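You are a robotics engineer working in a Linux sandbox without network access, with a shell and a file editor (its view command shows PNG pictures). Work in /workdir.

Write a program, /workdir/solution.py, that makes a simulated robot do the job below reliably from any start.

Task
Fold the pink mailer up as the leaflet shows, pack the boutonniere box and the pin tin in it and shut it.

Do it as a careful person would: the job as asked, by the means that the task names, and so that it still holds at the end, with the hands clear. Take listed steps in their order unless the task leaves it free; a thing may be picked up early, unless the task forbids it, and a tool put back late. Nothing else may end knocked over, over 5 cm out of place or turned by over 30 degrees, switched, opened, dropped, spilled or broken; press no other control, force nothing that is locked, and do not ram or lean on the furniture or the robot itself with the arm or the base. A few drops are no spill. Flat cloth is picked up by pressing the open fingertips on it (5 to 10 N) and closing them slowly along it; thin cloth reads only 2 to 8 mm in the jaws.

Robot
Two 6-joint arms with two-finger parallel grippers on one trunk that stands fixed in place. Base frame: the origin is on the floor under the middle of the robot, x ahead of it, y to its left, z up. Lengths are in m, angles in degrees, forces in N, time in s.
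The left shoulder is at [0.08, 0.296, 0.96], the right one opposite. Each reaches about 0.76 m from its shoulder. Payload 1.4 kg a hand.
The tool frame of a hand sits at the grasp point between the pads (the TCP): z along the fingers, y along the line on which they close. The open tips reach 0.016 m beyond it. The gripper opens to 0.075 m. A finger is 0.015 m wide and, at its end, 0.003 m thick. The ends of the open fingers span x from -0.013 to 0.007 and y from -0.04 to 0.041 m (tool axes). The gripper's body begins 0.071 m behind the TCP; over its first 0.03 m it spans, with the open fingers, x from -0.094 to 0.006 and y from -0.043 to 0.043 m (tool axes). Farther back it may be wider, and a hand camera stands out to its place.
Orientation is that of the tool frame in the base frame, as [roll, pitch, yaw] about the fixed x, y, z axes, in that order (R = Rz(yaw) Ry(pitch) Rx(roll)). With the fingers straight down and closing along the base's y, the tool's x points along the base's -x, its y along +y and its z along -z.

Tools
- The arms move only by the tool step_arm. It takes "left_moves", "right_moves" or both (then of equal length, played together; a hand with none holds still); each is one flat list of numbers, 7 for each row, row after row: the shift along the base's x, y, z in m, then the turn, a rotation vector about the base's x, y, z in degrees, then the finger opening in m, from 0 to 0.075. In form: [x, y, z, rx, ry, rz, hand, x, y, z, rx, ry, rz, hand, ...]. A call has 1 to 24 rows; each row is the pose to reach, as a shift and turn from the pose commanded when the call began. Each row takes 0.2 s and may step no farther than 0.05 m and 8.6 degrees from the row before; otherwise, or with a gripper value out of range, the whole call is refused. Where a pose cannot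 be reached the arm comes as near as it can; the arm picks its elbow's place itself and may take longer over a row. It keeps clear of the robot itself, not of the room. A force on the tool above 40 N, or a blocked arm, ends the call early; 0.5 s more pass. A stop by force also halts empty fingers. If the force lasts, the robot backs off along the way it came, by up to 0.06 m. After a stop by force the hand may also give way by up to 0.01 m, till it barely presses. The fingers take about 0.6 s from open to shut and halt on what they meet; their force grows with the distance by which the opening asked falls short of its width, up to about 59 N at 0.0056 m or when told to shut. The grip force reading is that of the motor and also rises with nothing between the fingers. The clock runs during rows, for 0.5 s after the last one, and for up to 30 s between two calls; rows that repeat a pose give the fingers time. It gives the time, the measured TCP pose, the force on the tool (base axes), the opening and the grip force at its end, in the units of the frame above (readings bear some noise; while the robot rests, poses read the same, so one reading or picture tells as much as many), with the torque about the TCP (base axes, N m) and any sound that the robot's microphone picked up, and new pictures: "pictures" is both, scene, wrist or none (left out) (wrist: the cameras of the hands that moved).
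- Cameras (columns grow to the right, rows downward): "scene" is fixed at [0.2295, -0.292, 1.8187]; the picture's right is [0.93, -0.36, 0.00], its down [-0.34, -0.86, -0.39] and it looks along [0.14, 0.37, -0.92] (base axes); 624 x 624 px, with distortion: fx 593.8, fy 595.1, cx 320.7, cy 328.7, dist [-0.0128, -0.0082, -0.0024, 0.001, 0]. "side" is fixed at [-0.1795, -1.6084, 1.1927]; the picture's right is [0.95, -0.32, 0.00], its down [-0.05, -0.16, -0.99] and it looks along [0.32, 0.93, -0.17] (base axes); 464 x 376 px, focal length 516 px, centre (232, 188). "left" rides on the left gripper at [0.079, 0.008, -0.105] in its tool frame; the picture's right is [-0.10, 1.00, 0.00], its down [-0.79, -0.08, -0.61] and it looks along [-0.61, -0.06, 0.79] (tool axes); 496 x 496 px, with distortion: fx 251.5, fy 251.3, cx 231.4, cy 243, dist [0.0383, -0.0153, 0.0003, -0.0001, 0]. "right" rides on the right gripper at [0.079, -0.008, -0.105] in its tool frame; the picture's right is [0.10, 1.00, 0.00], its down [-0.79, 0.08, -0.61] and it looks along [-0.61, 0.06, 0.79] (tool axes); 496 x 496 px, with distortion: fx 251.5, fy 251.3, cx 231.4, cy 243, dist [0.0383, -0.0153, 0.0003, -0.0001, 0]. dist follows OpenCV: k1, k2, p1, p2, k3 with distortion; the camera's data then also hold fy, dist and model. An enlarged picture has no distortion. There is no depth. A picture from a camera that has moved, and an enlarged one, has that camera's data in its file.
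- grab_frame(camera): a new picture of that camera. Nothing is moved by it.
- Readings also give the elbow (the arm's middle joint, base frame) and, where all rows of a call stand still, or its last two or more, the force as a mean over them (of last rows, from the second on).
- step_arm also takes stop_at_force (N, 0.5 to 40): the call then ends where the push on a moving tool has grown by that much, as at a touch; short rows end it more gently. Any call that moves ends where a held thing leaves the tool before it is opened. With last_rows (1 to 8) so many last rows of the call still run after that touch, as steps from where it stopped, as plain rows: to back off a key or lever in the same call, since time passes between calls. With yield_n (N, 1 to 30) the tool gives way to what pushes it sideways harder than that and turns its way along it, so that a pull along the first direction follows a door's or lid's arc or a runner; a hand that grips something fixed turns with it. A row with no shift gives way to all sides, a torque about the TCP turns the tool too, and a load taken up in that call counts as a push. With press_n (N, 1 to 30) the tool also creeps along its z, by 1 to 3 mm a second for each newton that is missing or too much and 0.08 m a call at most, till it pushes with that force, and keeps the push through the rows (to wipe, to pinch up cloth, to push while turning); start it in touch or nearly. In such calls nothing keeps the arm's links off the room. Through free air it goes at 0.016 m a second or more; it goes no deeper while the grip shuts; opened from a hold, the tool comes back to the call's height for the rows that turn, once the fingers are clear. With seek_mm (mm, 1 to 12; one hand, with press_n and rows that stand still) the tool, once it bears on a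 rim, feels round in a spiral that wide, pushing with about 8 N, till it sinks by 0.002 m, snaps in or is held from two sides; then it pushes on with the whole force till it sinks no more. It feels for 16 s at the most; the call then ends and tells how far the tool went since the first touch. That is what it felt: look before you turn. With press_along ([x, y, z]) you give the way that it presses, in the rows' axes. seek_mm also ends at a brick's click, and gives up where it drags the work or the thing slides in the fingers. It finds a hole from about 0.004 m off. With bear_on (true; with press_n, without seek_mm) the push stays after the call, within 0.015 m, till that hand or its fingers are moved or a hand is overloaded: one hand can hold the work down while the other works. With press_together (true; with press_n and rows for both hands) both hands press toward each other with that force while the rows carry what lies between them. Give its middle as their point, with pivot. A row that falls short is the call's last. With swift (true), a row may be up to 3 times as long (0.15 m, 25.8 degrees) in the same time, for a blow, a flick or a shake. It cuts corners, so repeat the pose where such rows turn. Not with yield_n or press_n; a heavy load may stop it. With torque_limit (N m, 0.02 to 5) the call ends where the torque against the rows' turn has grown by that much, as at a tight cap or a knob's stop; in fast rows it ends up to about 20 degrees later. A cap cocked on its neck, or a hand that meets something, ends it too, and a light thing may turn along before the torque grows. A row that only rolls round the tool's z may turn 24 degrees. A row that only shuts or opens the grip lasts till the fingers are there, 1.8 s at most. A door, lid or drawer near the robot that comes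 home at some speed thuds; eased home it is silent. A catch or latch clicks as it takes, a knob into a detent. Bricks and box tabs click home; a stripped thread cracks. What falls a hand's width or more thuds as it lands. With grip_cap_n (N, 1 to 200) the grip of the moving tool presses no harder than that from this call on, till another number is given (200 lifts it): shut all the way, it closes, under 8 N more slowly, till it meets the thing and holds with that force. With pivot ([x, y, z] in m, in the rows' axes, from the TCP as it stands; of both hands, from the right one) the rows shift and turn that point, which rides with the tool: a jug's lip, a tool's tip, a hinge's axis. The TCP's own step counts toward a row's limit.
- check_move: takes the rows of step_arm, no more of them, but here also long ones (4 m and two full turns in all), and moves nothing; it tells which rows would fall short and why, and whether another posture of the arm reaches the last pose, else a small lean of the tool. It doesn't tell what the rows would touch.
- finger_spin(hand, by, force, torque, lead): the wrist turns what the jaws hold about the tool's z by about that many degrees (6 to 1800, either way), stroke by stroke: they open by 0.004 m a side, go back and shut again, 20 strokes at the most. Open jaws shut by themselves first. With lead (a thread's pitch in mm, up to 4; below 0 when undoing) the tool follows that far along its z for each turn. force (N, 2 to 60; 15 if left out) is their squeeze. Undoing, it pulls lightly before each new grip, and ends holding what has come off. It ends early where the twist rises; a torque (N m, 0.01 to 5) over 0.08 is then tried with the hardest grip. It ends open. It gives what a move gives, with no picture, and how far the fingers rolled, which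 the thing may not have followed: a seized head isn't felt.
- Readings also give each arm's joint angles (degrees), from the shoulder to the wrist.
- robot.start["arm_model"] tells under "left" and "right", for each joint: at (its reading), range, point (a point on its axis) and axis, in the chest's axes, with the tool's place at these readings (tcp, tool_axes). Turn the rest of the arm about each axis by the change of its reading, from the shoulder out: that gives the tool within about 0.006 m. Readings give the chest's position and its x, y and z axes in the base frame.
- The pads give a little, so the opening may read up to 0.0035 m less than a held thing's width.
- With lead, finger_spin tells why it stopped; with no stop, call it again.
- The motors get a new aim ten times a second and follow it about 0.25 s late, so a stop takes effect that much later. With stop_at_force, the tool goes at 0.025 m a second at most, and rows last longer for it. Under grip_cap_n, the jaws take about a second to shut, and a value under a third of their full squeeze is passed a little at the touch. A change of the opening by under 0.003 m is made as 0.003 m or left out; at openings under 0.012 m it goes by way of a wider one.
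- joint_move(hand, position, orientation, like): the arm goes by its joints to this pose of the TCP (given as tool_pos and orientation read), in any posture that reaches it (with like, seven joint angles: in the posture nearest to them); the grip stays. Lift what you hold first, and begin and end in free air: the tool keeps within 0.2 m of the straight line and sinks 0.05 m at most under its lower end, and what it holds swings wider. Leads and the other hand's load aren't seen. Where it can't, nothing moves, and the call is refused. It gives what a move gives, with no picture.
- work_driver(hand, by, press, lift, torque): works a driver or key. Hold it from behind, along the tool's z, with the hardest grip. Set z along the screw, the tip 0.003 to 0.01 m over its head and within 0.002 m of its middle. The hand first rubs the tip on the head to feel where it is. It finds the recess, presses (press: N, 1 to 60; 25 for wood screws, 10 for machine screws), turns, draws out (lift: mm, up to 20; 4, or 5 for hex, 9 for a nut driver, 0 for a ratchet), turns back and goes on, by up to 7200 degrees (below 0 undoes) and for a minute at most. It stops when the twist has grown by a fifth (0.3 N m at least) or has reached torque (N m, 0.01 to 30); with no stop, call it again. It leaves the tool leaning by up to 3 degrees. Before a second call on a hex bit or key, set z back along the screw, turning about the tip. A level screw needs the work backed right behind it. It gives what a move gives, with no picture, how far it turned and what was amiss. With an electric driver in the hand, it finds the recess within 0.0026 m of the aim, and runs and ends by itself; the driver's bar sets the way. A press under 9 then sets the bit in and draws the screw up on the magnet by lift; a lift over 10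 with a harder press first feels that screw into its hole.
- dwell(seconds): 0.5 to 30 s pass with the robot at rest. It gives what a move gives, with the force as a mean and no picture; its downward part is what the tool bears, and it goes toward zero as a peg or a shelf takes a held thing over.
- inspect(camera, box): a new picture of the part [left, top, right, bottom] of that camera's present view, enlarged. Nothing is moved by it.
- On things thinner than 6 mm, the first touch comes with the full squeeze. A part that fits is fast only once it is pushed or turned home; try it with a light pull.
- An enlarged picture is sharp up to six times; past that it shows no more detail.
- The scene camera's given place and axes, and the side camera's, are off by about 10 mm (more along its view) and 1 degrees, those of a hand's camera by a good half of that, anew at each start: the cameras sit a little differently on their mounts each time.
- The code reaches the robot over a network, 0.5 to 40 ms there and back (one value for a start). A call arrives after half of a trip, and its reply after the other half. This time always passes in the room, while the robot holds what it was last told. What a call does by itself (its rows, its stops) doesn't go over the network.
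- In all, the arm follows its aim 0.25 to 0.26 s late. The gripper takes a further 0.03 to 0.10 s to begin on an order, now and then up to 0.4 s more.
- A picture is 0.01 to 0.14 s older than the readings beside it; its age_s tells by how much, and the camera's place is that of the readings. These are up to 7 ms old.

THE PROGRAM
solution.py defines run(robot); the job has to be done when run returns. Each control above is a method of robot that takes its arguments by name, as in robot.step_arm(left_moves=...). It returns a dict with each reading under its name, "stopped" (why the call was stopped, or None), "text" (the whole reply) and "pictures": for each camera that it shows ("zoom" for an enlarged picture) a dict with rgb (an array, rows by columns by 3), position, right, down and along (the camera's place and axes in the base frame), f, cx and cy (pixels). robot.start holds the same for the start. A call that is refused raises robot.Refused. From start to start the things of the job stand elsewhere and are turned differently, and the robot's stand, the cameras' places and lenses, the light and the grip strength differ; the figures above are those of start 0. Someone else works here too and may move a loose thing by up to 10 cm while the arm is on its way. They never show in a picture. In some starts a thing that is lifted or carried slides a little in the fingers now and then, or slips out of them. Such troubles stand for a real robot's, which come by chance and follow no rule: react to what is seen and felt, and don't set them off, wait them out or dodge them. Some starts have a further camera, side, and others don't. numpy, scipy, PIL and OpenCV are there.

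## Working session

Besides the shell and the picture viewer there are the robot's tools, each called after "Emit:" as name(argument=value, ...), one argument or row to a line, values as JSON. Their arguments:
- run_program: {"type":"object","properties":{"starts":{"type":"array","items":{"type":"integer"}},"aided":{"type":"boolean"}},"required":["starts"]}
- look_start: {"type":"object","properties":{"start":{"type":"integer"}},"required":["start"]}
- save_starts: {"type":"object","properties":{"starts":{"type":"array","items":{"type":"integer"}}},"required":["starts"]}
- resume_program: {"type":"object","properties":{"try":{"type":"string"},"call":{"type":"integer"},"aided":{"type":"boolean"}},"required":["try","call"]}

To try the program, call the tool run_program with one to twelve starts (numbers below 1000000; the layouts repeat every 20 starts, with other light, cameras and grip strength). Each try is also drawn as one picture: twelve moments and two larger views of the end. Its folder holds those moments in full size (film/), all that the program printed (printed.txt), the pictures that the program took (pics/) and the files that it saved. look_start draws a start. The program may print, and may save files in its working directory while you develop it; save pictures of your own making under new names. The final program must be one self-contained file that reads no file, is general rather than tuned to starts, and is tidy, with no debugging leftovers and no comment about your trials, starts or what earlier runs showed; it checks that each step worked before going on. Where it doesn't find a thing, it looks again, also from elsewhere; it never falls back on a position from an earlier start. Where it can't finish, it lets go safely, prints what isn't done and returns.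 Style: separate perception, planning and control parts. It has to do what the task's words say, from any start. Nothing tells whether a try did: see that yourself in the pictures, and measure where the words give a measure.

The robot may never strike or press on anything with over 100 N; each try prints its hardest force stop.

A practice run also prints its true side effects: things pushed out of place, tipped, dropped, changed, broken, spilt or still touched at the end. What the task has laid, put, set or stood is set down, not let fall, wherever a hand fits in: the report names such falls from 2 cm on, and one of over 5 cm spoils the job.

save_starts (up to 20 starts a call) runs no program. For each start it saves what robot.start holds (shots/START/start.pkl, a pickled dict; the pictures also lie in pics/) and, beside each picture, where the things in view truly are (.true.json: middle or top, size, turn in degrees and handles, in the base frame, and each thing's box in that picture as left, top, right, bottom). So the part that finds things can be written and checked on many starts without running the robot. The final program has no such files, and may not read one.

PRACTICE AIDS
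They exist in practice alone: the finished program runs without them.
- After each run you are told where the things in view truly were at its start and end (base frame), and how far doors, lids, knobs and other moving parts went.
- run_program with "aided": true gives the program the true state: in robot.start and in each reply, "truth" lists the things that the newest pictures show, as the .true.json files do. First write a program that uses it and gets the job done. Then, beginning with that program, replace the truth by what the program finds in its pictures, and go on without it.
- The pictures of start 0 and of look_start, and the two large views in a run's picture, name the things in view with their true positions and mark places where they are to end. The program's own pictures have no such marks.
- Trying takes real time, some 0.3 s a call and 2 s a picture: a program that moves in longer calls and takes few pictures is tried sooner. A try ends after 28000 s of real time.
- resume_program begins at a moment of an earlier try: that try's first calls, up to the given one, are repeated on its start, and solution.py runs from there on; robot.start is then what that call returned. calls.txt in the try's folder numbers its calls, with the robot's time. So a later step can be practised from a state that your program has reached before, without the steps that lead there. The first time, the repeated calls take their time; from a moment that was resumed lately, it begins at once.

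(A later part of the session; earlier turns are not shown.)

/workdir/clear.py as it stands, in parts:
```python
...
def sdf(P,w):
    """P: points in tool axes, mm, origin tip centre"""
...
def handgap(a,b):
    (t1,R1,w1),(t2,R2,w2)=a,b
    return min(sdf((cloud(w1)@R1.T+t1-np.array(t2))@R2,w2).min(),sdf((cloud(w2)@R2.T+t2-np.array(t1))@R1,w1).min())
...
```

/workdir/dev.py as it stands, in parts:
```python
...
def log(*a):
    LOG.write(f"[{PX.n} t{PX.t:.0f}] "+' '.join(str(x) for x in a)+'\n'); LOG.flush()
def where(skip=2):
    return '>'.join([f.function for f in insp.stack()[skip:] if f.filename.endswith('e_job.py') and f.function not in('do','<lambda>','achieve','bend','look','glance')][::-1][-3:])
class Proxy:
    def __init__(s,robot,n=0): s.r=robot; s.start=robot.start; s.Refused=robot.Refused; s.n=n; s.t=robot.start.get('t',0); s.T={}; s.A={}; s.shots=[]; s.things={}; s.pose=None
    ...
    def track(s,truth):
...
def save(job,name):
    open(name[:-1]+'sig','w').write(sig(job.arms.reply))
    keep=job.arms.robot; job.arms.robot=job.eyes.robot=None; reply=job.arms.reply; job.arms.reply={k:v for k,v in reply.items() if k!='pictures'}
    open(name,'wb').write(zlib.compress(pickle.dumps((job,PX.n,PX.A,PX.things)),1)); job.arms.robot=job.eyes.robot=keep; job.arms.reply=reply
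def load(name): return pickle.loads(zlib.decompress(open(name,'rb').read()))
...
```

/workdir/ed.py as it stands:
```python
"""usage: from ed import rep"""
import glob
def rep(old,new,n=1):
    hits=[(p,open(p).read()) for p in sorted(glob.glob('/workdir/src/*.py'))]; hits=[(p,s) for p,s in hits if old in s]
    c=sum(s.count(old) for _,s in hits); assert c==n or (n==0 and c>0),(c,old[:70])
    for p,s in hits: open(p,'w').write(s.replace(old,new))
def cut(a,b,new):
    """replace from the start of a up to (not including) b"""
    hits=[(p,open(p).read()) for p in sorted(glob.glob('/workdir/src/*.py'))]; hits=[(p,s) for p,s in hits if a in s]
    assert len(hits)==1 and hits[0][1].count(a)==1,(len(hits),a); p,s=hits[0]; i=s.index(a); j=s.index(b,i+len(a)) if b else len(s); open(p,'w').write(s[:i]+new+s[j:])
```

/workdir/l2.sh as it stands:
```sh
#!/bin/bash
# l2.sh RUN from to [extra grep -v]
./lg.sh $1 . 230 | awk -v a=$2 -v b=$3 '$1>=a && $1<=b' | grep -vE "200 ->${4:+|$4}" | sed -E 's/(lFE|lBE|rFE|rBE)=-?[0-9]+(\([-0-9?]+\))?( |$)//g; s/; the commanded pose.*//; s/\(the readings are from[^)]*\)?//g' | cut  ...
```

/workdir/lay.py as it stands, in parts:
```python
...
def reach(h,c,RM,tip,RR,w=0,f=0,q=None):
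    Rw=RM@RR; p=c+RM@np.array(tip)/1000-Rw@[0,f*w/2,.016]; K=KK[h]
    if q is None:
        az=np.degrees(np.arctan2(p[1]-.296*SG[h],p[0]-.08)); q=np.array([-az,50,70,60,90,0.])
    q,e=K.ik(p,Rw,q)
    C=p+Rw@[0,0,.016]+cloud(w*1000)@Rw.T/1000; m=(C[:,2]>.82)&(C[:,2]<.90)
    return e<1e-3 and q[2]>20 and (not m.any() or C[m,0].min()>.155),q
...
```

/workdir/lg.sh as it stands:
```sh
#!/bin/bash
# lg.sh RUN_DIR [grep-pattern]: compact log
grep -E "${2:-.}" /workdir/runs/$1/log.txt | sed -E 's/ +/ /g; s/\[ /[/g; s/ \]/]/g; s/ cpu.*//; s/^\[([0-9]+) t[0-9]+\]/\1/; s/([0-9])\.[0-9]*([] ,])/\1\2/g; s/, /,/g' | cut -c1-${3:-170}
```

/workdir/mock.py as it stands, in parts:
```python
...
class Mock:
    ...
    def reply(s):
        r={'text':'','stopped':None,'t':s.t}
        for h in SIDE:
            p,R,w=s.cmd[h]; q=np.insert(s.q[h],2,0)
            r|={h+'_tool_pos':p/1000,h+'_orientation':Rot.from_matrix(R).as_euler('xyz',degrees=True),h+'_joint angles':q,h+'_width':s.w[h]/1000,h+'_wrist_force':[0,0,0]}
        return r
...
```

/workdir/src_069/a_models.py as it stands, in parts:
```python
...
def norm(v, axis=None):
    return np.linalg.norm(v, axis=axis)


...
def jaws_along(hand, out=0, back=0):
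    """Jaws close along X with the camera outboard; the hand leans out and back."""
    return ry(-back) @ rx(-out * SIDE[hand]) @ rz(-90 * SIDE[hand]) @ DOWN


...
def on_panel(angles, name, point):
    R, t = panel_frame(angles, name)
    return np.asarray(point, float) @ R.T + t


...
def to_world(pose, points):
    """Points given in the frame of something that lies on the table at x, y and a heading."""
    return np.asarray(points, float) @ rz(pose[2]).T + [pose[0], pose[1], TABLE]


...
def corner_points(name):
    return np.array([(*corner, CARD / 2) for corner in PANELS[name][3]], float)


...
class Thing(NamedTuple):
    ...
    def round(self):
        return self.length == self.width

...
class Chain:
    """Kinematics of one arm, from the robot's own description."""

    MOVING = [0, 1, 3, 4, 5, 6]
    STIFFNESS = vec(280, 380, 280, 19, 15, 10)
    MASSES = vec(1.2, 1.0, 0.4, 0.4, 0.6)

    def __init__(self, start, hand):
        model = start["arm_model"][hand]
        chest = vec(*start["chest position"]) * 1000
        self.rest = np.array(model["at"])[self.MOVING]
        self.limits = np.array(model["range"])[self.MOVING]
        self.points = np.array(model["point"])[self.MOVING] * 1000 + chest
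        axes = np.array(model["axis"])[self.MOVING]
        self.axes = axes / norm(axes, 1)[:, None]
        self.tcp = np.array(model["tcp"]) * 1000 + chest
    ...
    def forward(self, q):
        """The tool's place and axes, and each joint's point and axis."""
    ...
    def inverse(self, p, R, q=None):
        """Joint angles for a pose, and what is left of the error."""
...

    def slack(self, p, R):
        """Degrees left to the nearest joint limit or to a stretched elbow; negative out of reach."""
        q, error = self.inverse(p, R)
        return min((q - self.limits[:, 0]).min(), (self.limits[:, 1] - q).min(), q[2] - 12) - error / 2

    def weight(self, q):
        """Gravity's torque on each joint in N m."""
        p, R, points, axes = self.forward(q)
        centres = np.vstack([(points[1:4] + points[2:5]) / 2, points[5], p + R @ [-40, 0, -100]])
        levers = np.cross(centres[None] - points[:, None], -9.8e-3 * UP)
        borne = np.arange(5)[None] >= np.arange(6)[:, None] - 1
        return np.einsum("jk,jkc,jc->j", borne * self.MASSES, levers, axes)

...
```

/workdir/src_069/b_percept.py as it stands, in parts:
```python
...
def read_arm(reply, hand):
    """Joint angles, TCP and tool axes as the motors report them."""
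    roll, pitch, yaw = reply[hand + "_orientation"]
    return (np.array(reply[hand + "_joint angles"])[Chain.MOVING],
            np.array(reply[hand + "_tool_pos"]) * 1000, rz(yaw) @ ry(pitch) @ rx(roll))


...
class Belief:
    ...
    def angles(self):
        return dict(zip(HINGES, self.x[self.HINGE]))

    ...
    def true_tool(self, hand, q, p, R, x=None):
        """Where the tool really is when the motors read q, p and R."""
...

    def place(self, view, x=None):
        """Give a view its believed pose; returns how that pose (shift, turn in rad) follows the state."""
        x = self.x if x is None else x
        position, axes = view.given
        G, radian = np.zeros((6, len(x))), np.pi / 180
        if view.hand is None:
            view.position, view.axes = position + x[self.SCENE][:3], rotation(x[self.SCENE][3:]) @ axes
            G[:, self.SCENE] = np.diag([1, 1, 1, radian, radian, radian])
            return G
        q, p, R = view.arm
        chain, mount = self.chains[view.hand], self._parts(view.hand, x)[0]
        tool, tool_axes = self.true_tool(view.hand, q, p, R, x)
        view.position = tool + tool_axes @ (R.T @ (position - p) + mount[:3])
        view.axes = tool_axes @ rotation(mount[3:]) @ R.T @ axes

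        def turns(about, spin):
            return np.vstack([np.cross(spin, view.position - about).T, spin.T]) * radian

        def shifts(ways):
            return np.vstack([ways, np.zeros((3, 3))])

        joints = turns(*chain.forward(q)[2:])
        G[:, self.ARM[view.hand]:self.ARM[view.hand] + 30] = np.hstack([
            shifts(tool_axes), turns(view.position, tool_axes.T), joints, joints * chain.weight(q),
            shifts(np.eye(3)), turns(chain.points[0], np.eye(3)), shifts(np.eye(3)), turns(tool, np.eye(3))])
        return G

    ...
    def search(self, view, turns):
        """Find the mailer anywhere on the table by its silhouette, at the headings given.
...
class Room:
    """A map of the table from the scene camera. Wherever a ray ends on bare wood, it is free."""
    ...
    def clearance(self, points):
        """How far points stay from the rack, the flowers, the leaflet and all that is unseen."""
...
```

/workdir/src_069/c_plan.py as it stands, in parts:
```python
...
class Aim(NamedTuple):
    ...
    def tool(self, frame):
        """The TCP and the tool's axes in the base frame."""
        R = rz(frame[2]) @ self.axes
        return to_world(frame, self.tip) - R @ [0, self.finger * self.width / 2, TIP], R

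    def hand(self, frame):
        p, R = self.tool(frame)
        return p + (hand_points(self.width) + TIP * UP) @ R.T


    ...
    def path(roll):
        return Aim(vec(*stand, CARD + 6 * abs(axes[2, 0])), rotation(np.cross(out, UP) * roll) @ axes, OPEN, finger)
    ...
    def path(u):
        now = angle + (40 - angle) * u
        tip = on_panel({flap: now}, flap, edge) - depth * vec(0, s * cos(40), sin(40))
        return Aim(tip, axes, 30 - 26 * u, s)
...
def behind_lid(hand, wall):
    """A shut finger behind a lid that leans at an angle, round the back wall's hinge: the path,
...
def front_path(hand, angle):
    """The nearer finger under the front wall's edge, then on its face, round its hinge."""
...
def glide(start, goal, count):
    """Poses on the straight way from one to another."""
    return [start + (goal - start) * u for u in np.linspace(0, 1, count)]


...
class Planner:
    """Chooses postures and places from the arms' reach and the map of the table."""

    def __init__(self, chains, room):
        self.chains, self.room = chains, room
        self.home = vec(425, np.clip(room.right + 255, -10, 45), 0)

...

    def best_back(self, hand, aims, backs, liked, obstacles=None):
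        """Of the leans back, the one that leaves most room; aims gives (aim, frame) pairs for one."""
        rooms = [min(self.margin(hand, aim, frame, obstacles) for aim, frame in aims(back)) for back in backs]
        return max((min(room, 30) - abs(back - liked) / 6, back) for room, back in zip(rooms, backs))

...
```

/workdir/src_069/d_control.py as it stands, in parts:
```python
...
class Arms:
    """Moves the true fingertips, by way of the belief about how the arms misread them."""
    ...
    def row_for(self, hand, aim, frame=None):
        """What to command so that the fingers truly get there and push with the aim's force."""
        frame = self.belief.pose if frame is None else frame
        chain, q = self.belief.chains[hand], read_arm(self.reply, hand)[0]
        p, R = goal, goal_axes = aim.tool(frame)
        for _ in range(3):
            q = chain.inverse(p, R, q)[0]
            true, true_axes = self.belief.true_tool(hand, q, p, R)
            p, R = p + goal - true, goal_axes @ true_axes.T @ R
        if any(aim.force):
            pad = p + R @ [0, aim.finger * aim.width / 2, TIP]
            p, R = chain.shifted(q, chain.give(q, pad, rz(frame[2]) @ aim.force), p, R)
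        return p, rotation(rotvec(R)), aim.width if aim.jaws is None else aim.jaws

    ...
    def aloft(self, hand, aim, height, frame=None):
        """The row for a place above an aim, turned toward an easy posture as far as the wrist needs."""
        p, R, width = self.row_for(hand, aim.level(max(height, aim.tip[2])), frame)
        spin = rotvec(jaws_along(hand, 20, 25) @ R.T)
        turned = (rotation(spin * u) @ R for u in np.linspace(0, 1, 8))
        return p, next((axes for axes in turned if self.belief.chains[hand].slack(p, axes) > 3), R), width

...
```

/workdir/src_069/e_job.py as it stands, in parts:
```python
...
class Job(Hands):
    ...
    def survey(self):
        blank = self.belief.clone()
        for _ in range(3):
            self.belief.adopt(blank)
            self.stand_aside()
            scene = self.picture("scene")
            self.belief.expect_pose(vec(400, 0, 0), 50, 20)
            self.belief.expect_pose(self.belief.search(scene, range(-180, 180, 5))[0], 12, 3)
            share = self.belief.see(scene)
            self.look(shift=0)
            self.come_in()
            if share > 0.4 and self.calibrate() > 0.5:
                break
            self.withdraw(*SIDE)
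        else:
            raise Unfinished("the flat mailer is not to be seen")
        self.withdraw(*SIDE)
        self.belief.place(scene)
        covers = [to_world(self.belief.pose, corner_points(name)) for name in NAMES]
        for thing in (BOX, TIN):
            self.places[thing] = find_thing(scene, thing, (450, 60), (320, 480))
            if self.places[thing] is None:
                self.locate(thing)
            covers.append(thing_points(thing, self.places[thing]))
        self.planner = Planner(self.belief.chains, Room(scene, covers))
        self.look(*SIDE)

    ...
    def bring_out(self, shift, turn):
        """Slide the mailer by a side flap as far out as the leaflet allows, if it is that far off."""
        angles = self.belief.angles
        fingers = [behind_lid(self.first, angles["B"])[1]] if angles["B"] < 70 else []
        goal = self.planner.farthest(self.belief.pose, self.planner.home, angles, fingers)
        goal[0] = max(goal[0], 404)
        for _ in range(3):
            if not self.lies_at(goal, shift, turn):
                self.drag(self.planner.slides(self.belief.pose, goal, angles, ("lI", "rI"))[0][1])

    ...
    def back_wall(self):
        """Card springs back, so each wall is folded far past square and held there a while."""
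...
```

```bash
cd /workdir && cat clear.py && cp -r src src_070 && cat > p1.py <<'E'
from ed import *
# reach and wrist housing
cut('''    def slack(self, p, R):''','''    def weight(self, q):''','''    def slack(self, p, R, q=None):
        """The mm that are left to a stretched arm, or to a joint's limit with a degree counted
        as two; negative out of reach."""
        q, error = self.inverse(p, R, q)
        shoulder, elbow, wrist = self.forward(q)[2][1:4]
        bend = norm(elbow - shoulder) + norm(wrist - elbow) - norm(wrist - shoulder)
        return min(2 * (q - self.limits[:, 0]).min(), 2 * (self.limits[:, 1] - q).min(), bend - 2) - error

    def housing(self, q):
        """Points on the motor housing that stands out ahead of the wrist."""
        points, axes = self.forward(q)[2:]
        ahead = axes[4] * np.sign((points[4] - points[5]) @ axes[4])
        return points[4] + self.HOUSING @ [ahead, axes[3], np.cross(ahead, axes[3])]

''')
rep('''    MASSES = vec(1.2, 1.0, 0.4, 0.4, 0.6)
''','''    MASSES = vec(1.2, 1.0, 0.4, 0.4, 0.6)
    HOUSING = np.mgrid[0:57:28, -29:30:29, -31:32:31].reshape(3, -1).T
''')
rep("self.belief.chains[hand].slack(p, axes) > 3","self.belief.chains[hand].slack(p, axes) > 6")
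rep('''    def place(self, view, x=None):''','''    def command(self, hand, goal, goal_axes, q=None, rounds=3):
        """What the motors must read for the tool to be truly at a pose: joint angles, TCP and axes."""
        p, R = goal, goal_axes
        for _ in range(rounds):
            q = self.chains[hand].inverse(p, R, q)[0]
            true, true_axes = self.true_tool(hand, q, p, R)
            p, R = p + goal - true, goal_axes @ true_axes.T @ R
        return q, p, R

    def place(self, view, x=None):''')
cut('''        chain, q = self.belief.chains[hand], read_arm(self.reply, hand)[0]
        p, R = goal''','''        if any(aim.force):''','''        chain = self.belief.chains[hand]
        q, p, R = self.belief.command(hand, *aim.tool(frame), read_arm(self.reply, hand)[0])
''')
cut('''    def __init__(self, chains, room):''','''    def best_back(''','''    def __init__(self, belief, room):
        self.belief, self.chains, self.room = belief, belief.chains, room
        self.home = vec(425, np.clip(room.right + 255, -10, 45), 0)

    def body(self, hand, aim, frame):
        """Points on the hand and the wrist."""
        chain = self.chains[hand]
        return np.vstack([aim.hand(frame), chain.housing(chain.inverse(*aim.tool(frame))[0])])

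    def margin(self, hand, aim, frame, obstacles=None):
        """The least room in mm that a pose leaves."""
        points, (q, p, R) = self.body(hand, aim, frame), self.belief.command(hand, *aim.tool(frame), rounds=1)
        trunk = norm(np.c_[points[:, 0] - 150, np.abs(points[:, 2] - 850) - 22].clip(0), 1).min()
        rooms = [self.chains[hand].slack(p, R, q), trunk - 26, self.room.clearance(points).min()]
        if obstacles is not None:
            rooms.append(norm(points[:, None] - obstacles[None], 2).min() - 12)
        return min(rooms)

    def farthest(self, start, goal, angles, aims=()):
        """The goal, drawn back toward the robot till the card and the hands at their aims clear
        the leaflet all the way."""
        def room(pose):
            points = to_world(pose, np.vstack([on_panel(angles, k, corner_points(k)) for k in ("K", "lW", "rW")]))
            return self.room.clearance(np.vstack([points, *(self.body(*aim, pose) for aim in aims)])).min()

        goal, need = goal.copy(), min(8, room(start) - 2)
        while goal[0] > 275 and min(map(room, glide(start, goal, 8)[1:])) < need:
            goal[0] -= 5
        return goal

''')
rep("Planner(self.belief.chains, Room(scene, covers))","Planner(self.belief, Room(scene, covers))")
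rep('''fingers = [behind_lid(self.first, angles["B"])[1]] if''','''fingers = [(self.first, behind_lid(self.first, angles["B"])[1])] if''')
E
python3 p1.py && cat > t_hold.py <<'E'
import sys; sys.path.insert(0,'/workdir')
from dev import *; import clear, itertools
job=load('runs/070_start5/ck5.z')[0]; ch=job.belief.chains[RIGHT]; pose=vec(422,-8,0)
def blockgap(ch,q,pts):
    P,A=ch.forward(q)[2:]; a=A[4]*np.sign((P[4]-P[5])@A[4]); M=np.array([a,A[3],np.cross(a,A[3])]); d=np.abs((pts-P[4])@M.T-[23,0,0])-[33,29,31]
    return (norm(d.clip(0),1)+d.max(1).clip(None,0)).min()
def cp(A,names): return to_world(pose,np.vstack([on_panel(A,k,CARD_POINTS[k]) for k in names]))
lids=[cp({'B':B,'L':L,'rBE':-15},['B','L','K','rW','rBE']) for B,L in ((85,0),(93,0),(97,3))]
Fs=np.vstack([cp({'F':a,'rFE':e},['F','rFE']) for a in (100,125,150) for e in (-20,0)])
fp=front_path(LEFT,20); work=[(to_world(pose,fp(a).tip),fp(a).axes,fp(a).width) for a in (90,120,150)]
res=[]
for x,y,out,back,yaw in [(23,-38,30,10,0)]+list(itertools.product((18,26,34,42),(-38,-60,-78),(10,20,30,40,50,60),(10,18,26,34),(-30,-15,0,15,30))):
    aim=Aim(vec(x,y,5),rz(yaw)@jaws_along(RIGHT,out,back)); p,R=aim.tool(pose); tip=p+R[:,2]*16
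    f=clear.sdf((Fs-tip)@R,0).min()
    if f<0 and res: continue
    q,e=ch.inverse(p,R)
    l=[min(blockgap(ch,q,P),clear.sdf((P-tip)@R,0).min()) for P in lids]
    h=min(clear.handgap((tip,R,0),w) for w in work)
    res.append((round(min(f+4,l[1],h-20),1),x,y,out,back,yaw,'F',round(f),'lid',np.round(l),'hand',round(h),'slack',round(ch.slack(p,R))))
print(res[0])
for r in sorted(res,key=lambda r:-r[0])[:25]: print(*r)
E
python3 t_hold.py
```

```text
from h2 import *
def sdf(P,w):
    """P: points in tool axes, mm, origin tip centre"""
    x,y,d=P[:,0],np.abs(P[:,1]),-P[:,2]
    def box(*c):
        c=np.array(c); return np.where(c.max(0)>0,np.linalg.norm(np.maximum(c,0),axis=0),c.max(0))
    fl=np.interp(d,[0,40,58],[6,46,94]); th=np.interp(d,[0,28,70],[2,7,25])
    sl=np.where(d<40,.707,np.where(d<58,.35,1)); y1=y-w/2
    fin=box(x-6,(-x-fl)*sl,-y1,(y1-th)*.95,-d,d-82)
    return np.min([fin,box(x-6,-94-x,y-42,80-d,d-105),box(np.hypot(x+44,y)-32,105-d,d-260),box(-44-x,x-70,y-8,138-d,d-152),box(65-x,x-105,y-20,118-d,d-152)],0)
PTS={}
for k,v in PAN.items():
    poly=np.array(v[3]); E=[]
    for a,b in zip(poly,np.roll(poly,-1,0)): E+=list(np.linspace(a,b,int(np.linalg.norm(b-a)/1.5)+2))
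    g=np.mgrid[poly[:,0].min():poly[:,0].max():3,poly[:,1].min():poly[:,1].max():3].reshape(2,-1).T
    p=np.vstack([E,g[inpoly(poly,g)]]); PTS[k]=np.vstack([np.c_[p,np.full(len(p),z)] for z in (0,3)])
def gaps(A,tip,RR,w=0,f=0,lim=12):
    Fr=frames(A); c=np.array(tip,float)-RR@[0,f*w/2,0]; out={}
    for k,(Rk,t) in Fr.items():
        P=(PTS[k]@Rk.T+t-c)@RR; s=sdf(P,w); i=s.argmin()
        if s[i]<lim: out[k]=f'{s[i]:.0f}@d{-P[i,2]:.0f}'
    C=cloud(w)@RR.T+c
    if C[:,2].min()<lim: out['tab']=f'{C[:,2].min():.0f}'
    return out
def handgap(a,b):
    (t1,R1,w1),(t2,R2,w2)=a,b
    return min(sdf((cloud(w1)@R1.T+t1-np.array(t2))@R2,w2).min(),sdf((cloud(w2)@R2.T+t2-np.array(t1))@R1,w1).min())
def board(tip,RR,w,xc=413):
    c=cloud(w); C=c@RR.T+tip+[xc,0,730]; return (np.linalg.norm(np.maximum(np.c_[C[:,0]-150,np.abs(C[:,2]-848)-20],0),axis=1)-np.where(c[:,0]>20,10,35)).min()
ST=pickle.load(open('/workdir/shots/3/start.pkl','rb')); KK={h:Kin(ST,h) for h in (L,R)}
def ik(h,tip,RR):
    r=[ik1(h,tip,RR,x,y) for x,y in ((405,25*SG[h]),(445,-25*SG[h]))]
    return min(r,key=lambda t:-1 if 'F' in t else float(t[1:]))
def ik1(h,tip,RR,xc,yc):
    K=KK[h]; p=(np.array(tip)+[xc,yc,730])/1000-RR@[0,0,.016]; q,e=K.ik(p,RR)
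    return f"m{np.minimum(q-K.lim[:,0],K.lim[:,1]-q).min():.0f}"+(f' FAIL{e*1000:.0f}' if e>1e-3 else '')
def rep(tag,A,h,tip,RR,w=0,f=0,other=None):
    c=np.array(tip,float)-RR@[0,f*w/2,0]
    print(tag,np.round(tip).astype(int),ik(h,c,RR),f'bd{board(c,RR,w):.0f}',*( [f'hand{handgap((c,RR,w),other):.0f}'] if other else []),' '.join(f'{k}:{v}' for k,v in gaps(A,tip,RR,w,f).items()))
def rack(tip,RR,w,yc=0):
    C=cloud(w)@RR.T+tip+[415,yc,730]; return np.linalg.norm(np.maximum(np.c_[C[:,0]-420,352-C[:,1],C[:,2]-882],0),axis=1).min()
(np.float64(-25.6), 23, -38, 30, 10, 0, 'F', 10, 'lid', array([ -8., -26., -17.]), 'hand', 0, 'slack', 119)
10.3 34 -78 60 34 15 F 6 lid [15. 12. 11.] hand 107 slack 38
9.4 26 -78 50 26 15 F 5 lid [20.  9.  3.] hand 89 slack 54
9.1 26 -78 60 26 15 F 8 lid [13.  9.  5.] hand 104 slack 39
8.6 26 -78 50 34 30 F 5 lid [18.  9.  3.] hand 98 slack -4
7.8 26 -78 40 26 15 F 4 lid [20.  9.  3.] hand 28 slack 64
7.8 26 -78 60 18 0 F 4 lid [24. 14.  4.] hand 99 slack 67
7.7 34 -78 50 34 15 F 4 lid [17. 13.  7.] hand 91 slack 53
7.6 34 -78 60 26 15 F 14 lid [10.  8. -2.] hand 105 slack 38
7.6 42 -78 60 34 15 F 12 lid [9. 8. 5.] hand 108 slack 37
7.1 42 -78 50 34 15 F 6 lid [9. 7. 3.] hand 93 slack 52
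7.0 42 -78 60 26 0 F 3 lid [10. 10.  2.] hand 99 slack 70
6.6 26 -78 50 18 0 F 3 lid [22. 10.  3.] hand 42 slack 91
6.4 18 -78 40 18 15 F 3 lid [15.  6. -1.] hand 27 slack 65
6.4 18 -78 50 18 15 F 3 lid [17.  6. -1.] hand 87 slack 55
6.4 18 -78 60 10 0 F 2 lid [21.  8. -1.] hand 98 slack 64
6.2 34 -78 60 18 0 F 7 lid [17.  6. -3.] hand 99 slack 67
6.1 18 -78 60 18 15 F 5 lid [11.  6. -2.] hand 101 slack 40
6.0 18 -78 50 10 0 F 2 lid [14.  6. -1.] hand 50 slack 86
6.0 42 -78 40 34 15 F 4 lid [10.  6. -0.] hand 29 slack 62
6.0 42 -78 50 26 0 F 3 lid [11.  6.  2.] hand 37 slack 95
5.4 34 -60 60 34 15 F 1 lid [13.  9.  2.] hand 95 slack 48
5.3 18 -78 60 34 30 F 1 lid [12.  7.  4.] hand 108 slack -62
5.2 26 -60 60 26 15 F 4 lid [12.  5. -2.] hand 92 slack 49
5.1 18 -78 50 26 30 F 2 lid [15.  5. -1.] hand 92 slack 1
5.1 34 -60 50 34 15 F 1 lid [12.  6.  2.] hand 43 slack 60
```

```bash
cd /workdir && for r in 0 8; do ./lg.sh 070_start$r "back_wall|back wall" 200 | head -12; done; for r in 4 6 14; do ./lg.sh 070_start$r "back_wall" 200 | tail -2; done
```

```text
314 ===== 4 fold up the back wall
317 look back_wall>holding>approach l [90] [426 -8 -0] d[-9 9 1] F=22 B=54 lI=27(25) rI=24 rW=27
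330 touch back_wall>holding l [0 146 5] tip [-1 144 4] F [-2,2,6]
334 look back_wall>swing_lid>approach r [94] [426 -8 -0] d[-8 10 1] F=22 B=54 lI=27(25) rI=24 rW=27
351 follow back_wall>swing_lid r aim [-14 -55 43] tip [-17 -52 44] lead [-13 -7 -14] F [4,1,4]
379 look back_wall>bring_out>drag s [100] [420 -12 -1] d[-8 9 1] F=22 B=78 L=-22 lT=0(4) lI=39(35) rI=25 rW=27
380 jaws back_wall>bring_out>drag l 8 200 -> 8 
385 look back_wall>bring_out>drag slr [99,90,98] [421 -12 -1] d[-8 9 1] F=22 B=78 L=-22 lI=28(25) rI=25 rW=27
388 look back_wall>holding>approach l [90] [421 -13 -1] d[-8 9 1] F=22 B=78 L=-23 lI=28(25) rI=25 rW=27
400 touch back_wall>holding l [0 146 5] tip [-0 144 4] F [-1,2,5]
404 look back_wall>swing_lid>approach r [96] [421 -13 -1] d[-7 9 1] F=22 B=78 L=-22 lI=28(25) rI=24 rW=27
421 follow back_wall>swing_lid r aim [-14 -55 43] tip [-16 -52 46] lead [-6 -4 -6] F [0,0,3]
340 ===== 4 fold up the back wall
343 look back_wall>holding>approach r [86] [419 -13 -0] d[-1 5 1] F=21 B=55 lI=27(24) lW=26 rI=24
350 touch back_wall>holding r [0 -146 5] tip [1 -143 4] F [-2,-3,7]
354 look back_wall>swing_lid>approach l [95] [420 -12 -0] d[-1 5 0] F=21 B=55 lI=27(24) lW=26 rI=24
371 follow back_wall>swing_lid l aim [-14 55 43] tip [-16 52 46] lead [-14 3 -9] F [0,0,4]
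396 look back_wall>bring_out>drag s [78] [420 -6 1] d[-1 4 1] F=18 B=74 L=-37(1?!) lI=25 lW=27 rT=0(4) rI=37(33)
397 jaws back_wall>bring_out>drag r 8 200 -> 8 
402 look back_wall>bring_out>drag slr [81,98,92] [421 -5 1] d[-1 5 0] F=18 B=73 L=-38(1?!) lI=25 lW=27 rI=28(25)
405 look back_wall>holding>approach r [92] [421 -5 1] d[-1 5 1] F=18 B=73 L=-38(1?!) lI=25 lW=27 rI=28(25)
416 touch back_wall>holding r [0 -146 5] tip [-0 -144 5] F [-3,-0,7]
420 look back_wall>swing_lid>approach l [89] [421 -4 1] d[-1 5 0] F=18 B=73 L=-37(1?!) lI=25 lW=27 rI=28(25)
434 follow back_wall>swing_lid l aim [-14 55 43] tip [-18 52 45] lead [-10 4 -6] F [0,-0,4]
350 follow back_wall>swing_lid l aim [-14 55 43] tip [-12 52 47] lead [-20 6 -20] F [5,-0,9]
356 look back_wall sl [95,94] [421 -9 0] d[0 5 0] F=19 B=92 lBE=-22(0?!) lI=26 lW=33 rBE=-22 rI=23
342 follow back_wall>swing_lid l aim [-14 55 43] tip [-11 53 47] lead [-22 7 -19] F [5,1,10]
348 look back_wall sl [96,94] [422 -8 0] d[-4 5 0] F=22 B=94 lBE=-30(0?!) lI=22 lW=32 rBE=-19(-29!) rI=26
335 follow back_wall>swing_lid l aim [-14 55 43] tip [-11 53 46] lead [-21 4 -16] F [6,-0,8]
341 look back_wall sl [99,93] [421 27 1] d[0 -2 -1] F=21 B=92 lBE=-20(0?!) lI=23 lW=30 rBE=-20 rI=26
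```

```bash
cd /workdir && ./l2.sh 070_start8 340 400 | cut -c1-150; ./l2.sh 070_start0 345 380 | cut -c1-150; ls runs/070_start8/pics | grep png | awk -F_ '$1>405 && $1<450' | tr '\n' ' '; ls runs/070_start8/film
```

```text
340 ===== 4 fold up the back wall
343 look back_wall>holding>approach r [86] [419 -13 -0] d[-1 5 1] F=21 B=55 lI=27(24) lW=26 rI=24
350 touch back_wall>holding r [0 -146 5] tip [1 -143 4] F [-2,-3,7]
354 look back_wall>swing_lid>approach l [95] [420 -12 -0] d[-1 5 0] F=21 B=55 lI=27(24) lW=26 rI=24
371 follow back_wall>swing_lid l aim [-14 55 43] tip [-16 52 46] lead [-14 3 -9] F [0,0,4]
378 BACK OFF ('left','right') the mailer is not where it should be
387 look find_again slr [27,21,43] [67,99,92] [62,66,58] [66,95,92] [77,99,92] [400 -13 7] d[-1 5 0] F=19 B=77 L=-37(1?!) lI=25 lW=27 rI=25
390 look drag>scoop>approach r [89] [399 -12 7] d[-1 5 1] F=19 B=76 L=-37(1?!) lI=25 lW=27 rI=25(24)
394 jaws bring_out>drag>scoop r 0 25 -> 2 
396 look back_wall>bring_out>drag s [78] [420 -6 1] d[-1 4 1] F=18 B=74 L=-37(1?!) lI=25 lW=27 rT=0(4) rI=37(33)
351 follow back_wall>swing_lid r aim [-14 -55 43] tip [-17 -52 44] lead [-13 -7 -14] F [4,1,4]
358 BACK OFF ('left','right') the mailer is not where it should be
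367 look find_again slr [74,81,66] [64,58,61] [85,86,95] [75,60,64] [92,90,87] [404 -6 -7] d[-9 9 1] F=21 B=79 L=-21 lI=27(25) rI=25 rW=27
370 look drag>scoop>approach l [90] [405 -6 -7] d[-9 9 1] F=21 B=78 L=-21 lI=27 rI=25 rW=27
377 jaws bring_out>drag>scoop l 0 25 -> 2 
379 look back_wall>bring_out>drag s [100] [420 -12 -1] d[-8 9 1] F=22 B=78 L=-22 lT=0(4) lI=39(35) rI=25 rW=27
420_zoom.png 421_zoom.png 422_scene.png 428_zoom.png 429_zoom.png 430_zoom.png 431_scene.png 434_zoom.png 440_zoom.png 445_zoom.png 446_zoom.png 447_zoom.png 00_0s.png
01_34s.png
02_86s.png
03_122s.png
04_171s.png
05_276s.png
06_382s.png
07_561s.png
08_660s.png
09_721s.png
10_854s.png
11_934s.png
```

```bash
cd /workdir && python3 - <<'E'
from PIL import Image
import glob
fs=['runs/070_start8/pics/420_zoom.png','runs/070_start8/pics/421_zoom.png','runs/070_start8/film/07_561s.png','runs/070_start8/film/08_660s.png']
c=Image.new('RGB',(1240,1000))
for i,f in enumerate(fs):
    im=Image.open(f); print(im.size); im.thumbnail((620,500)); c.paste(im,(620*(i%2),500*(i//2)))
c.save('v/a.png')
E
grep -n "swing_lid" runs/070_start8/log.txt | cut -c1-40; sed -n 405,424p runs/070_start8/calls.txt | tr '\n' ';'
```

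```text
(624, 624)
(496, 496)
(640, 400)
(640, 400)
41:[194 t276] look lift_lid>swing_lid>ap
42:[211 t294] follow lift_lid>swing_lid 
68:[354 t486] look back_wall>swing_lid>a
69:[371 t505] follow back_wall>swing_lid
79:[420 t614] look back_wall>swing_lid>a
80:[434 t630] follow back_wall>swing_lid
90:[487 t738] look back_wall>swing_lid>a
91:[504 t757] follow back_wall>swing_lid
101:[556 t865] look back_wall>swing_lid>
102:[571 t882] follow back_wall>swing_li
405 598.3 s grab_frame;406 599.1 s step_arm;407 600.1 s step_arm;408 600.8 s step_arm;409 601.6 s step_arm;410 602.5 s step_arm;411 603.2 s step_arm;412 604.0 s step_arm;413 604.7 s step_arm;414 605.5 s step_arm;415 606.2 s step_arm;416 607.0 s step_arm;417 609.1 s step_arm;418 612.9 s step_arm;419 613.8 s step_arm;420 613.9 s grab_frame;421 614.7 s step_arm;422 618.0 s step_arm;423 619.2 s step_arm;424 620.1 s step_arm;
```

View /workdir/v/a.png

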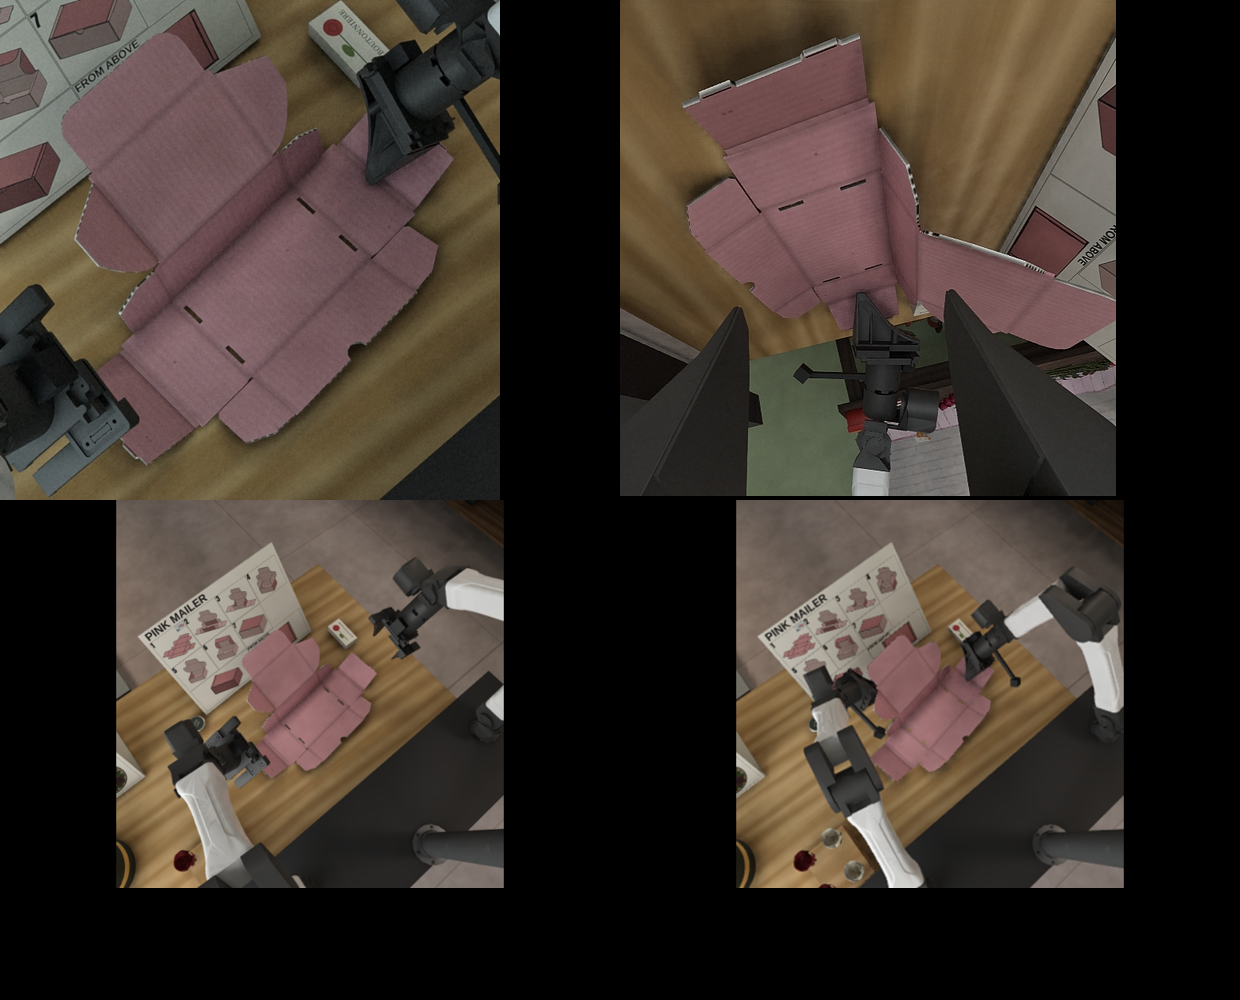

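```bash
cd /workdir && cat >> dev.py <<'E'
def trace(pattern,cams=('scene',)):
    """after each move made inside matching steps, log the truth"""
    mv0=Arms.move
    def move(s,hand,aims,frame=None,**k):
        mv0(s,hand,aims,frame,**k)
        if re.search(pattern,where()):
            seen=set()
            for c in cams:
                r=PX.r.grab_frame(camera=c); PX.track(r['truth']); seen|=set(PX.T)
            log('T',hand[0],s.tip(hand).round(),'F',np.round(s.reply[hand+'_wrist_force']),np.round(s.reply[OTHER[hand]+'_wrist_force']),(PX.pose-s.belief.pose).round(),' '.join(f"{k}={PX.A[k]:.0f}" for k in HINGES if k in seen and abs(PX.A.get(k,0))>3 and k[1:]!='I'))
    Arms.move=move
def upgrade(job):
    if job.planner and not hasattr(job.planner,'belief'): job.planner.belief=job.belief
UPGRADE=upgrade
E
cat > solution.py <<'E'
import sys
sys.path.insert(0,'/workdir')
import dev
def run(robot):
    dev.trace('swing_lid$',('scene','right'))
    def extra(job):
        try: job.back_wall()
        except Exception as e: print(repr(e))
    dev.run(robot,extra=extra)
E
```

```text
(no output)
```

Emit:
resume_program(
  try="070_start8",
  call=340,
  aided=true,
)

```text
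start 8: the program ran to its end; ended at 540 s after 67 calls; force stops 0; side effects: mailer right side is still touched; picture: runs/071_start8/film.png
truly, at the start (base frame, m): pink mailer middle [0.296, -0.077, 0.731], turned -93.0 degrees; boutonniere box middle [0.446, -0.294, 0.742], turned 90.0 degrees; pink mailer inside top [0.3, -0.077, 0.733], turned -93.0 degrees; pin tin middle [0.502, 0.304, 0.739], turned -19.0 degrees; short red rose middle [0.286, 0.459, 0.808], turned -90.0 degrees; short cream rose middle [0.286, 0.383, 0.808], turned -90.0 degrees; short red rose middle [0.196, 0.459, 0.808], turned -90.0 degrees; short cream rose middle [0.196, 0.383, 0.808], turned -90.0 degrees; pink mailer right wall top middle [0.288, -0.233, 0.731], turned to 0.0 degrees (shut 90.0, open 0.0); pink mailer right outer wall middle [0.29, -0.198, 0.731], turned to -0.0 degrees (shut 90.0, open 0.0); pink mailer right back ear middle [0.378, -0.191, 0.731], turned to 0.0 degrees (shut 90.0, open 0.0); pink mailer right inner wall middle [0.286, -0.269, 0.731], turned to 0.0 degrees (shut 90.0, open 0.0); rose rack middle [0.24, 0.422, 0.755], turned -90.0 degrees; pink mailer right front ear middle [0.203, -0.182, 0.731], turned to -0.0 degrees (shut 90.0, open 0.0); pink mailer right lid wing middle [0.467, -0.186, 0.731], turned to 0.0 degrees (shut 90.0, open 0.0); pink mailer back wall middle [0.385, -0.081, 0.731], turned to -0.0 degrees (shut 90.0, open 0.0)
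truly, at the end (base frame, m): pink mailer middle [0.401, -0.019, 0.731], turned -84.0 degrees; boutonniere box middle [0.55, -0.256, 0.742], turned -1.0 degrees; pink mailer inside top [0.405, -0.019, 0.733], turned -84.0 degrees; pin tin middle [0.595, 0.265, 0.739], turned -59.0 degrees; pink mailer right wall top middle [0.418, -0.175, 0.731], turned to 2.3 degrees (shut 90.0, open 0.0); pink mailer right inner wall middle [0.421, -0.207, 0.745], turned to 23.6 degrees (shut 90.0, open 0.0); pink mailer right outer wall middle [0.414, -0.139, 0.731], turned to -0.1 degrees (shut 90.0, open 0.0); pink mailer right back ear middle [0.476, -0.122, 0.762], turned to -0.7 degrees (shut 90.0, open 0.0); pink mailer right front ear middle [0.327, -0.137, 0.742], turned to 1.2 degrees (shut 90.0, open 0.0); pink mailer right lid wing middle [0.525, -0.107, 0.83], turned to 0.2 degrees (shut 90.0, open 0.0); pink mailer back wall middle [0.465, -0.012, 0.763], turned to 76.1 degrees (shut 90.0, open 0.0); pink mailer front wall middle [0.314, -0.028, 0.742], turned to 18.9 degrees (shut 90.0, open 0.0); pink mailer left inner wall middle [0.381, 0.169, 0.745], turned to 24.0 degrees (shut 90.0, open 0.0); pink mailer left lid wing middle [0.497, 0.09, 0.838], turned to 27.8 degrees (shut 90.0, open 0.0); short cream rose middle [0.286, 0.383, 0.808], turned -90.0 degrees; pink mailer left wall top middle [0.384, 0.137, 0.732], turned to 0.7 degrees (shut 90.0, open 0.0)
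truly, parts that move: pink mailer right wall top turns from 90 (shut) to 0 (open) degrees: 0 at the start, -0.3 to 7.9 on the way, 2.3 at the end; pink mailer right outer wall turns from 90 (shut) to 0 (open) degrees: -0 at the start, -0.2 to 8.7 on the way, -0.1 at the end; pink mailer right back ear turns from 90 (shut) to 0 (open) degrees: 0 at the start, -11.3 to 0.2 on the way, -0.7 at the end; pink mailer right inner wall turns from 90 (shut) to 0 (open) degrees: 0 at the start, 0 to 48.7 on the way, 23.6 at the end; pink mailer right front ear turns from 90 (shut) to 0 (open) degrees: -0 at the start, -0 to 7 on the way, 1.2 at the end; pink mailer right lid wing turns from 90 (shut) to 0 (open) degrees: 0 at the start, 0 to 0.2 on the way, 0.2 at the end; pink mailer back wall turns from 90 (shut) to 0 (open) degrees: -0 at the start, -0.1 to 140.5 on the way, 76.1 at the end; pink mailer left inner wall turns from 90 (shut) to 0 (open) degrees: 0 at the start, 0 to 48.4 on the way, 24 at the end
resumed ('070_start8', 4)
Lost('the mailer is not where it should be')
```

```bash
cd /workdir && ./lg.sh 071_start8 " T " 160; ls runs/071_start8/pics | grep png | tr '\n' ' ' | cut -c1-1300
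```

```text
355 T l [127 190 52] F [-2 -2 -0] [-0 -2 24] [2 -5 -1] B=55 lW=26
356 T l [131 59 56] F [-2 6 4] [-2 -3 24] [2 -6 -1] B=42 lW=53
357 T l [124 59 65] F [6 5 1] [-0 -4 25] [2 -6 -1] B=51 L=-7 lW=53
358 T l [111 58 75] F [7 6 0] [-1 -4 27] [2 -7 -2] B=61 L=-12 lW=52
359 T l [94 57 84] F [8 9 3] [-2 -2 25] [2 -7 -2] B=76 L=-25 lW=52
360 T l [69 57 83] F [6 12 5] [-1 -3 24] [2 -7 -1] B=98 L=-48 lW=52 rBE=-4
361 T l [50 54 84] F [6 10 2] [-1 -4 26] [2 -9 -1] B=116 L=-65 lW=50 rBE=-6 rO=4
362 T l [38 53 82] F [6 8 2] [-1 -3 23] [1 -10 -1] B=128 L=-75 lW=47 rFE=5 rBE=-9 rO=7
363 T l [28 52 80] F [6 6 3] [-1 -4 26] [0 -11 -1] B=136 L=-79 lW=44 rFE=7 rBE=-11 rO=9
364 T l [15 54 74] F [8 8 4] [-2 -6 25] [-6 -10 2] B=140 L=-81 lBE=-6 lW=44 rFE=7 rBE=-10 rO=8
365 T l [-16 54 50] F [3 2 1] [-2 -3 25] [-19 -7 6] B=139 L=-32 lBE=-7 lW=28 rBE=-8
366 T l [-17 52 47] F [3 2 5] [-1 -5 26] [-19 -6 7] B=140 L=-32 lBE=-8 lW=28 rBE=-8
367 T l [-17 53 47] F [2 0 4] [-1 -4 26] [-19 -6 7] B=140 L=-32 lBE=-8 lW=28 rBE=-8
368 T l [-17 52 46] F [1 0 5] [-1 -3 26] [-19 -6 7] B=140 L=-32 lBE=-9 lW=28 rBE=-9
370 T l [100 54 78] F [-4 2 2] [-2 -4 25] [-20 -6 7] B=88 L=-33 lW=28
371 T l [100 191 77] F [-3 -1 0] [-2 -4 26] [-20 -6 7] F=19 B=76 lW=28
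386_right.png 398_left.png 400_scene.png 401_right.png 403_scene.png 404_right.png 406_scene.png 407_right.png 409_scene.png 410_right.png 412_scene.png 413_right.png 415_scene.png 416_right.png 418_scene.png 419_right.png 421_scene.png 422_right.png 424_scene.png 425_right.png 427_scene.png 428_right.png 430_scene.png 431_right.png 433_scene.png 434_right.png 436_scene.png 437_right.png 439_scene.png 440_right.png 444_scene.png 445_right.png 447_scene.png 448_right.png 450_zoom.png 451_zoom.png 452_scene.png 
```

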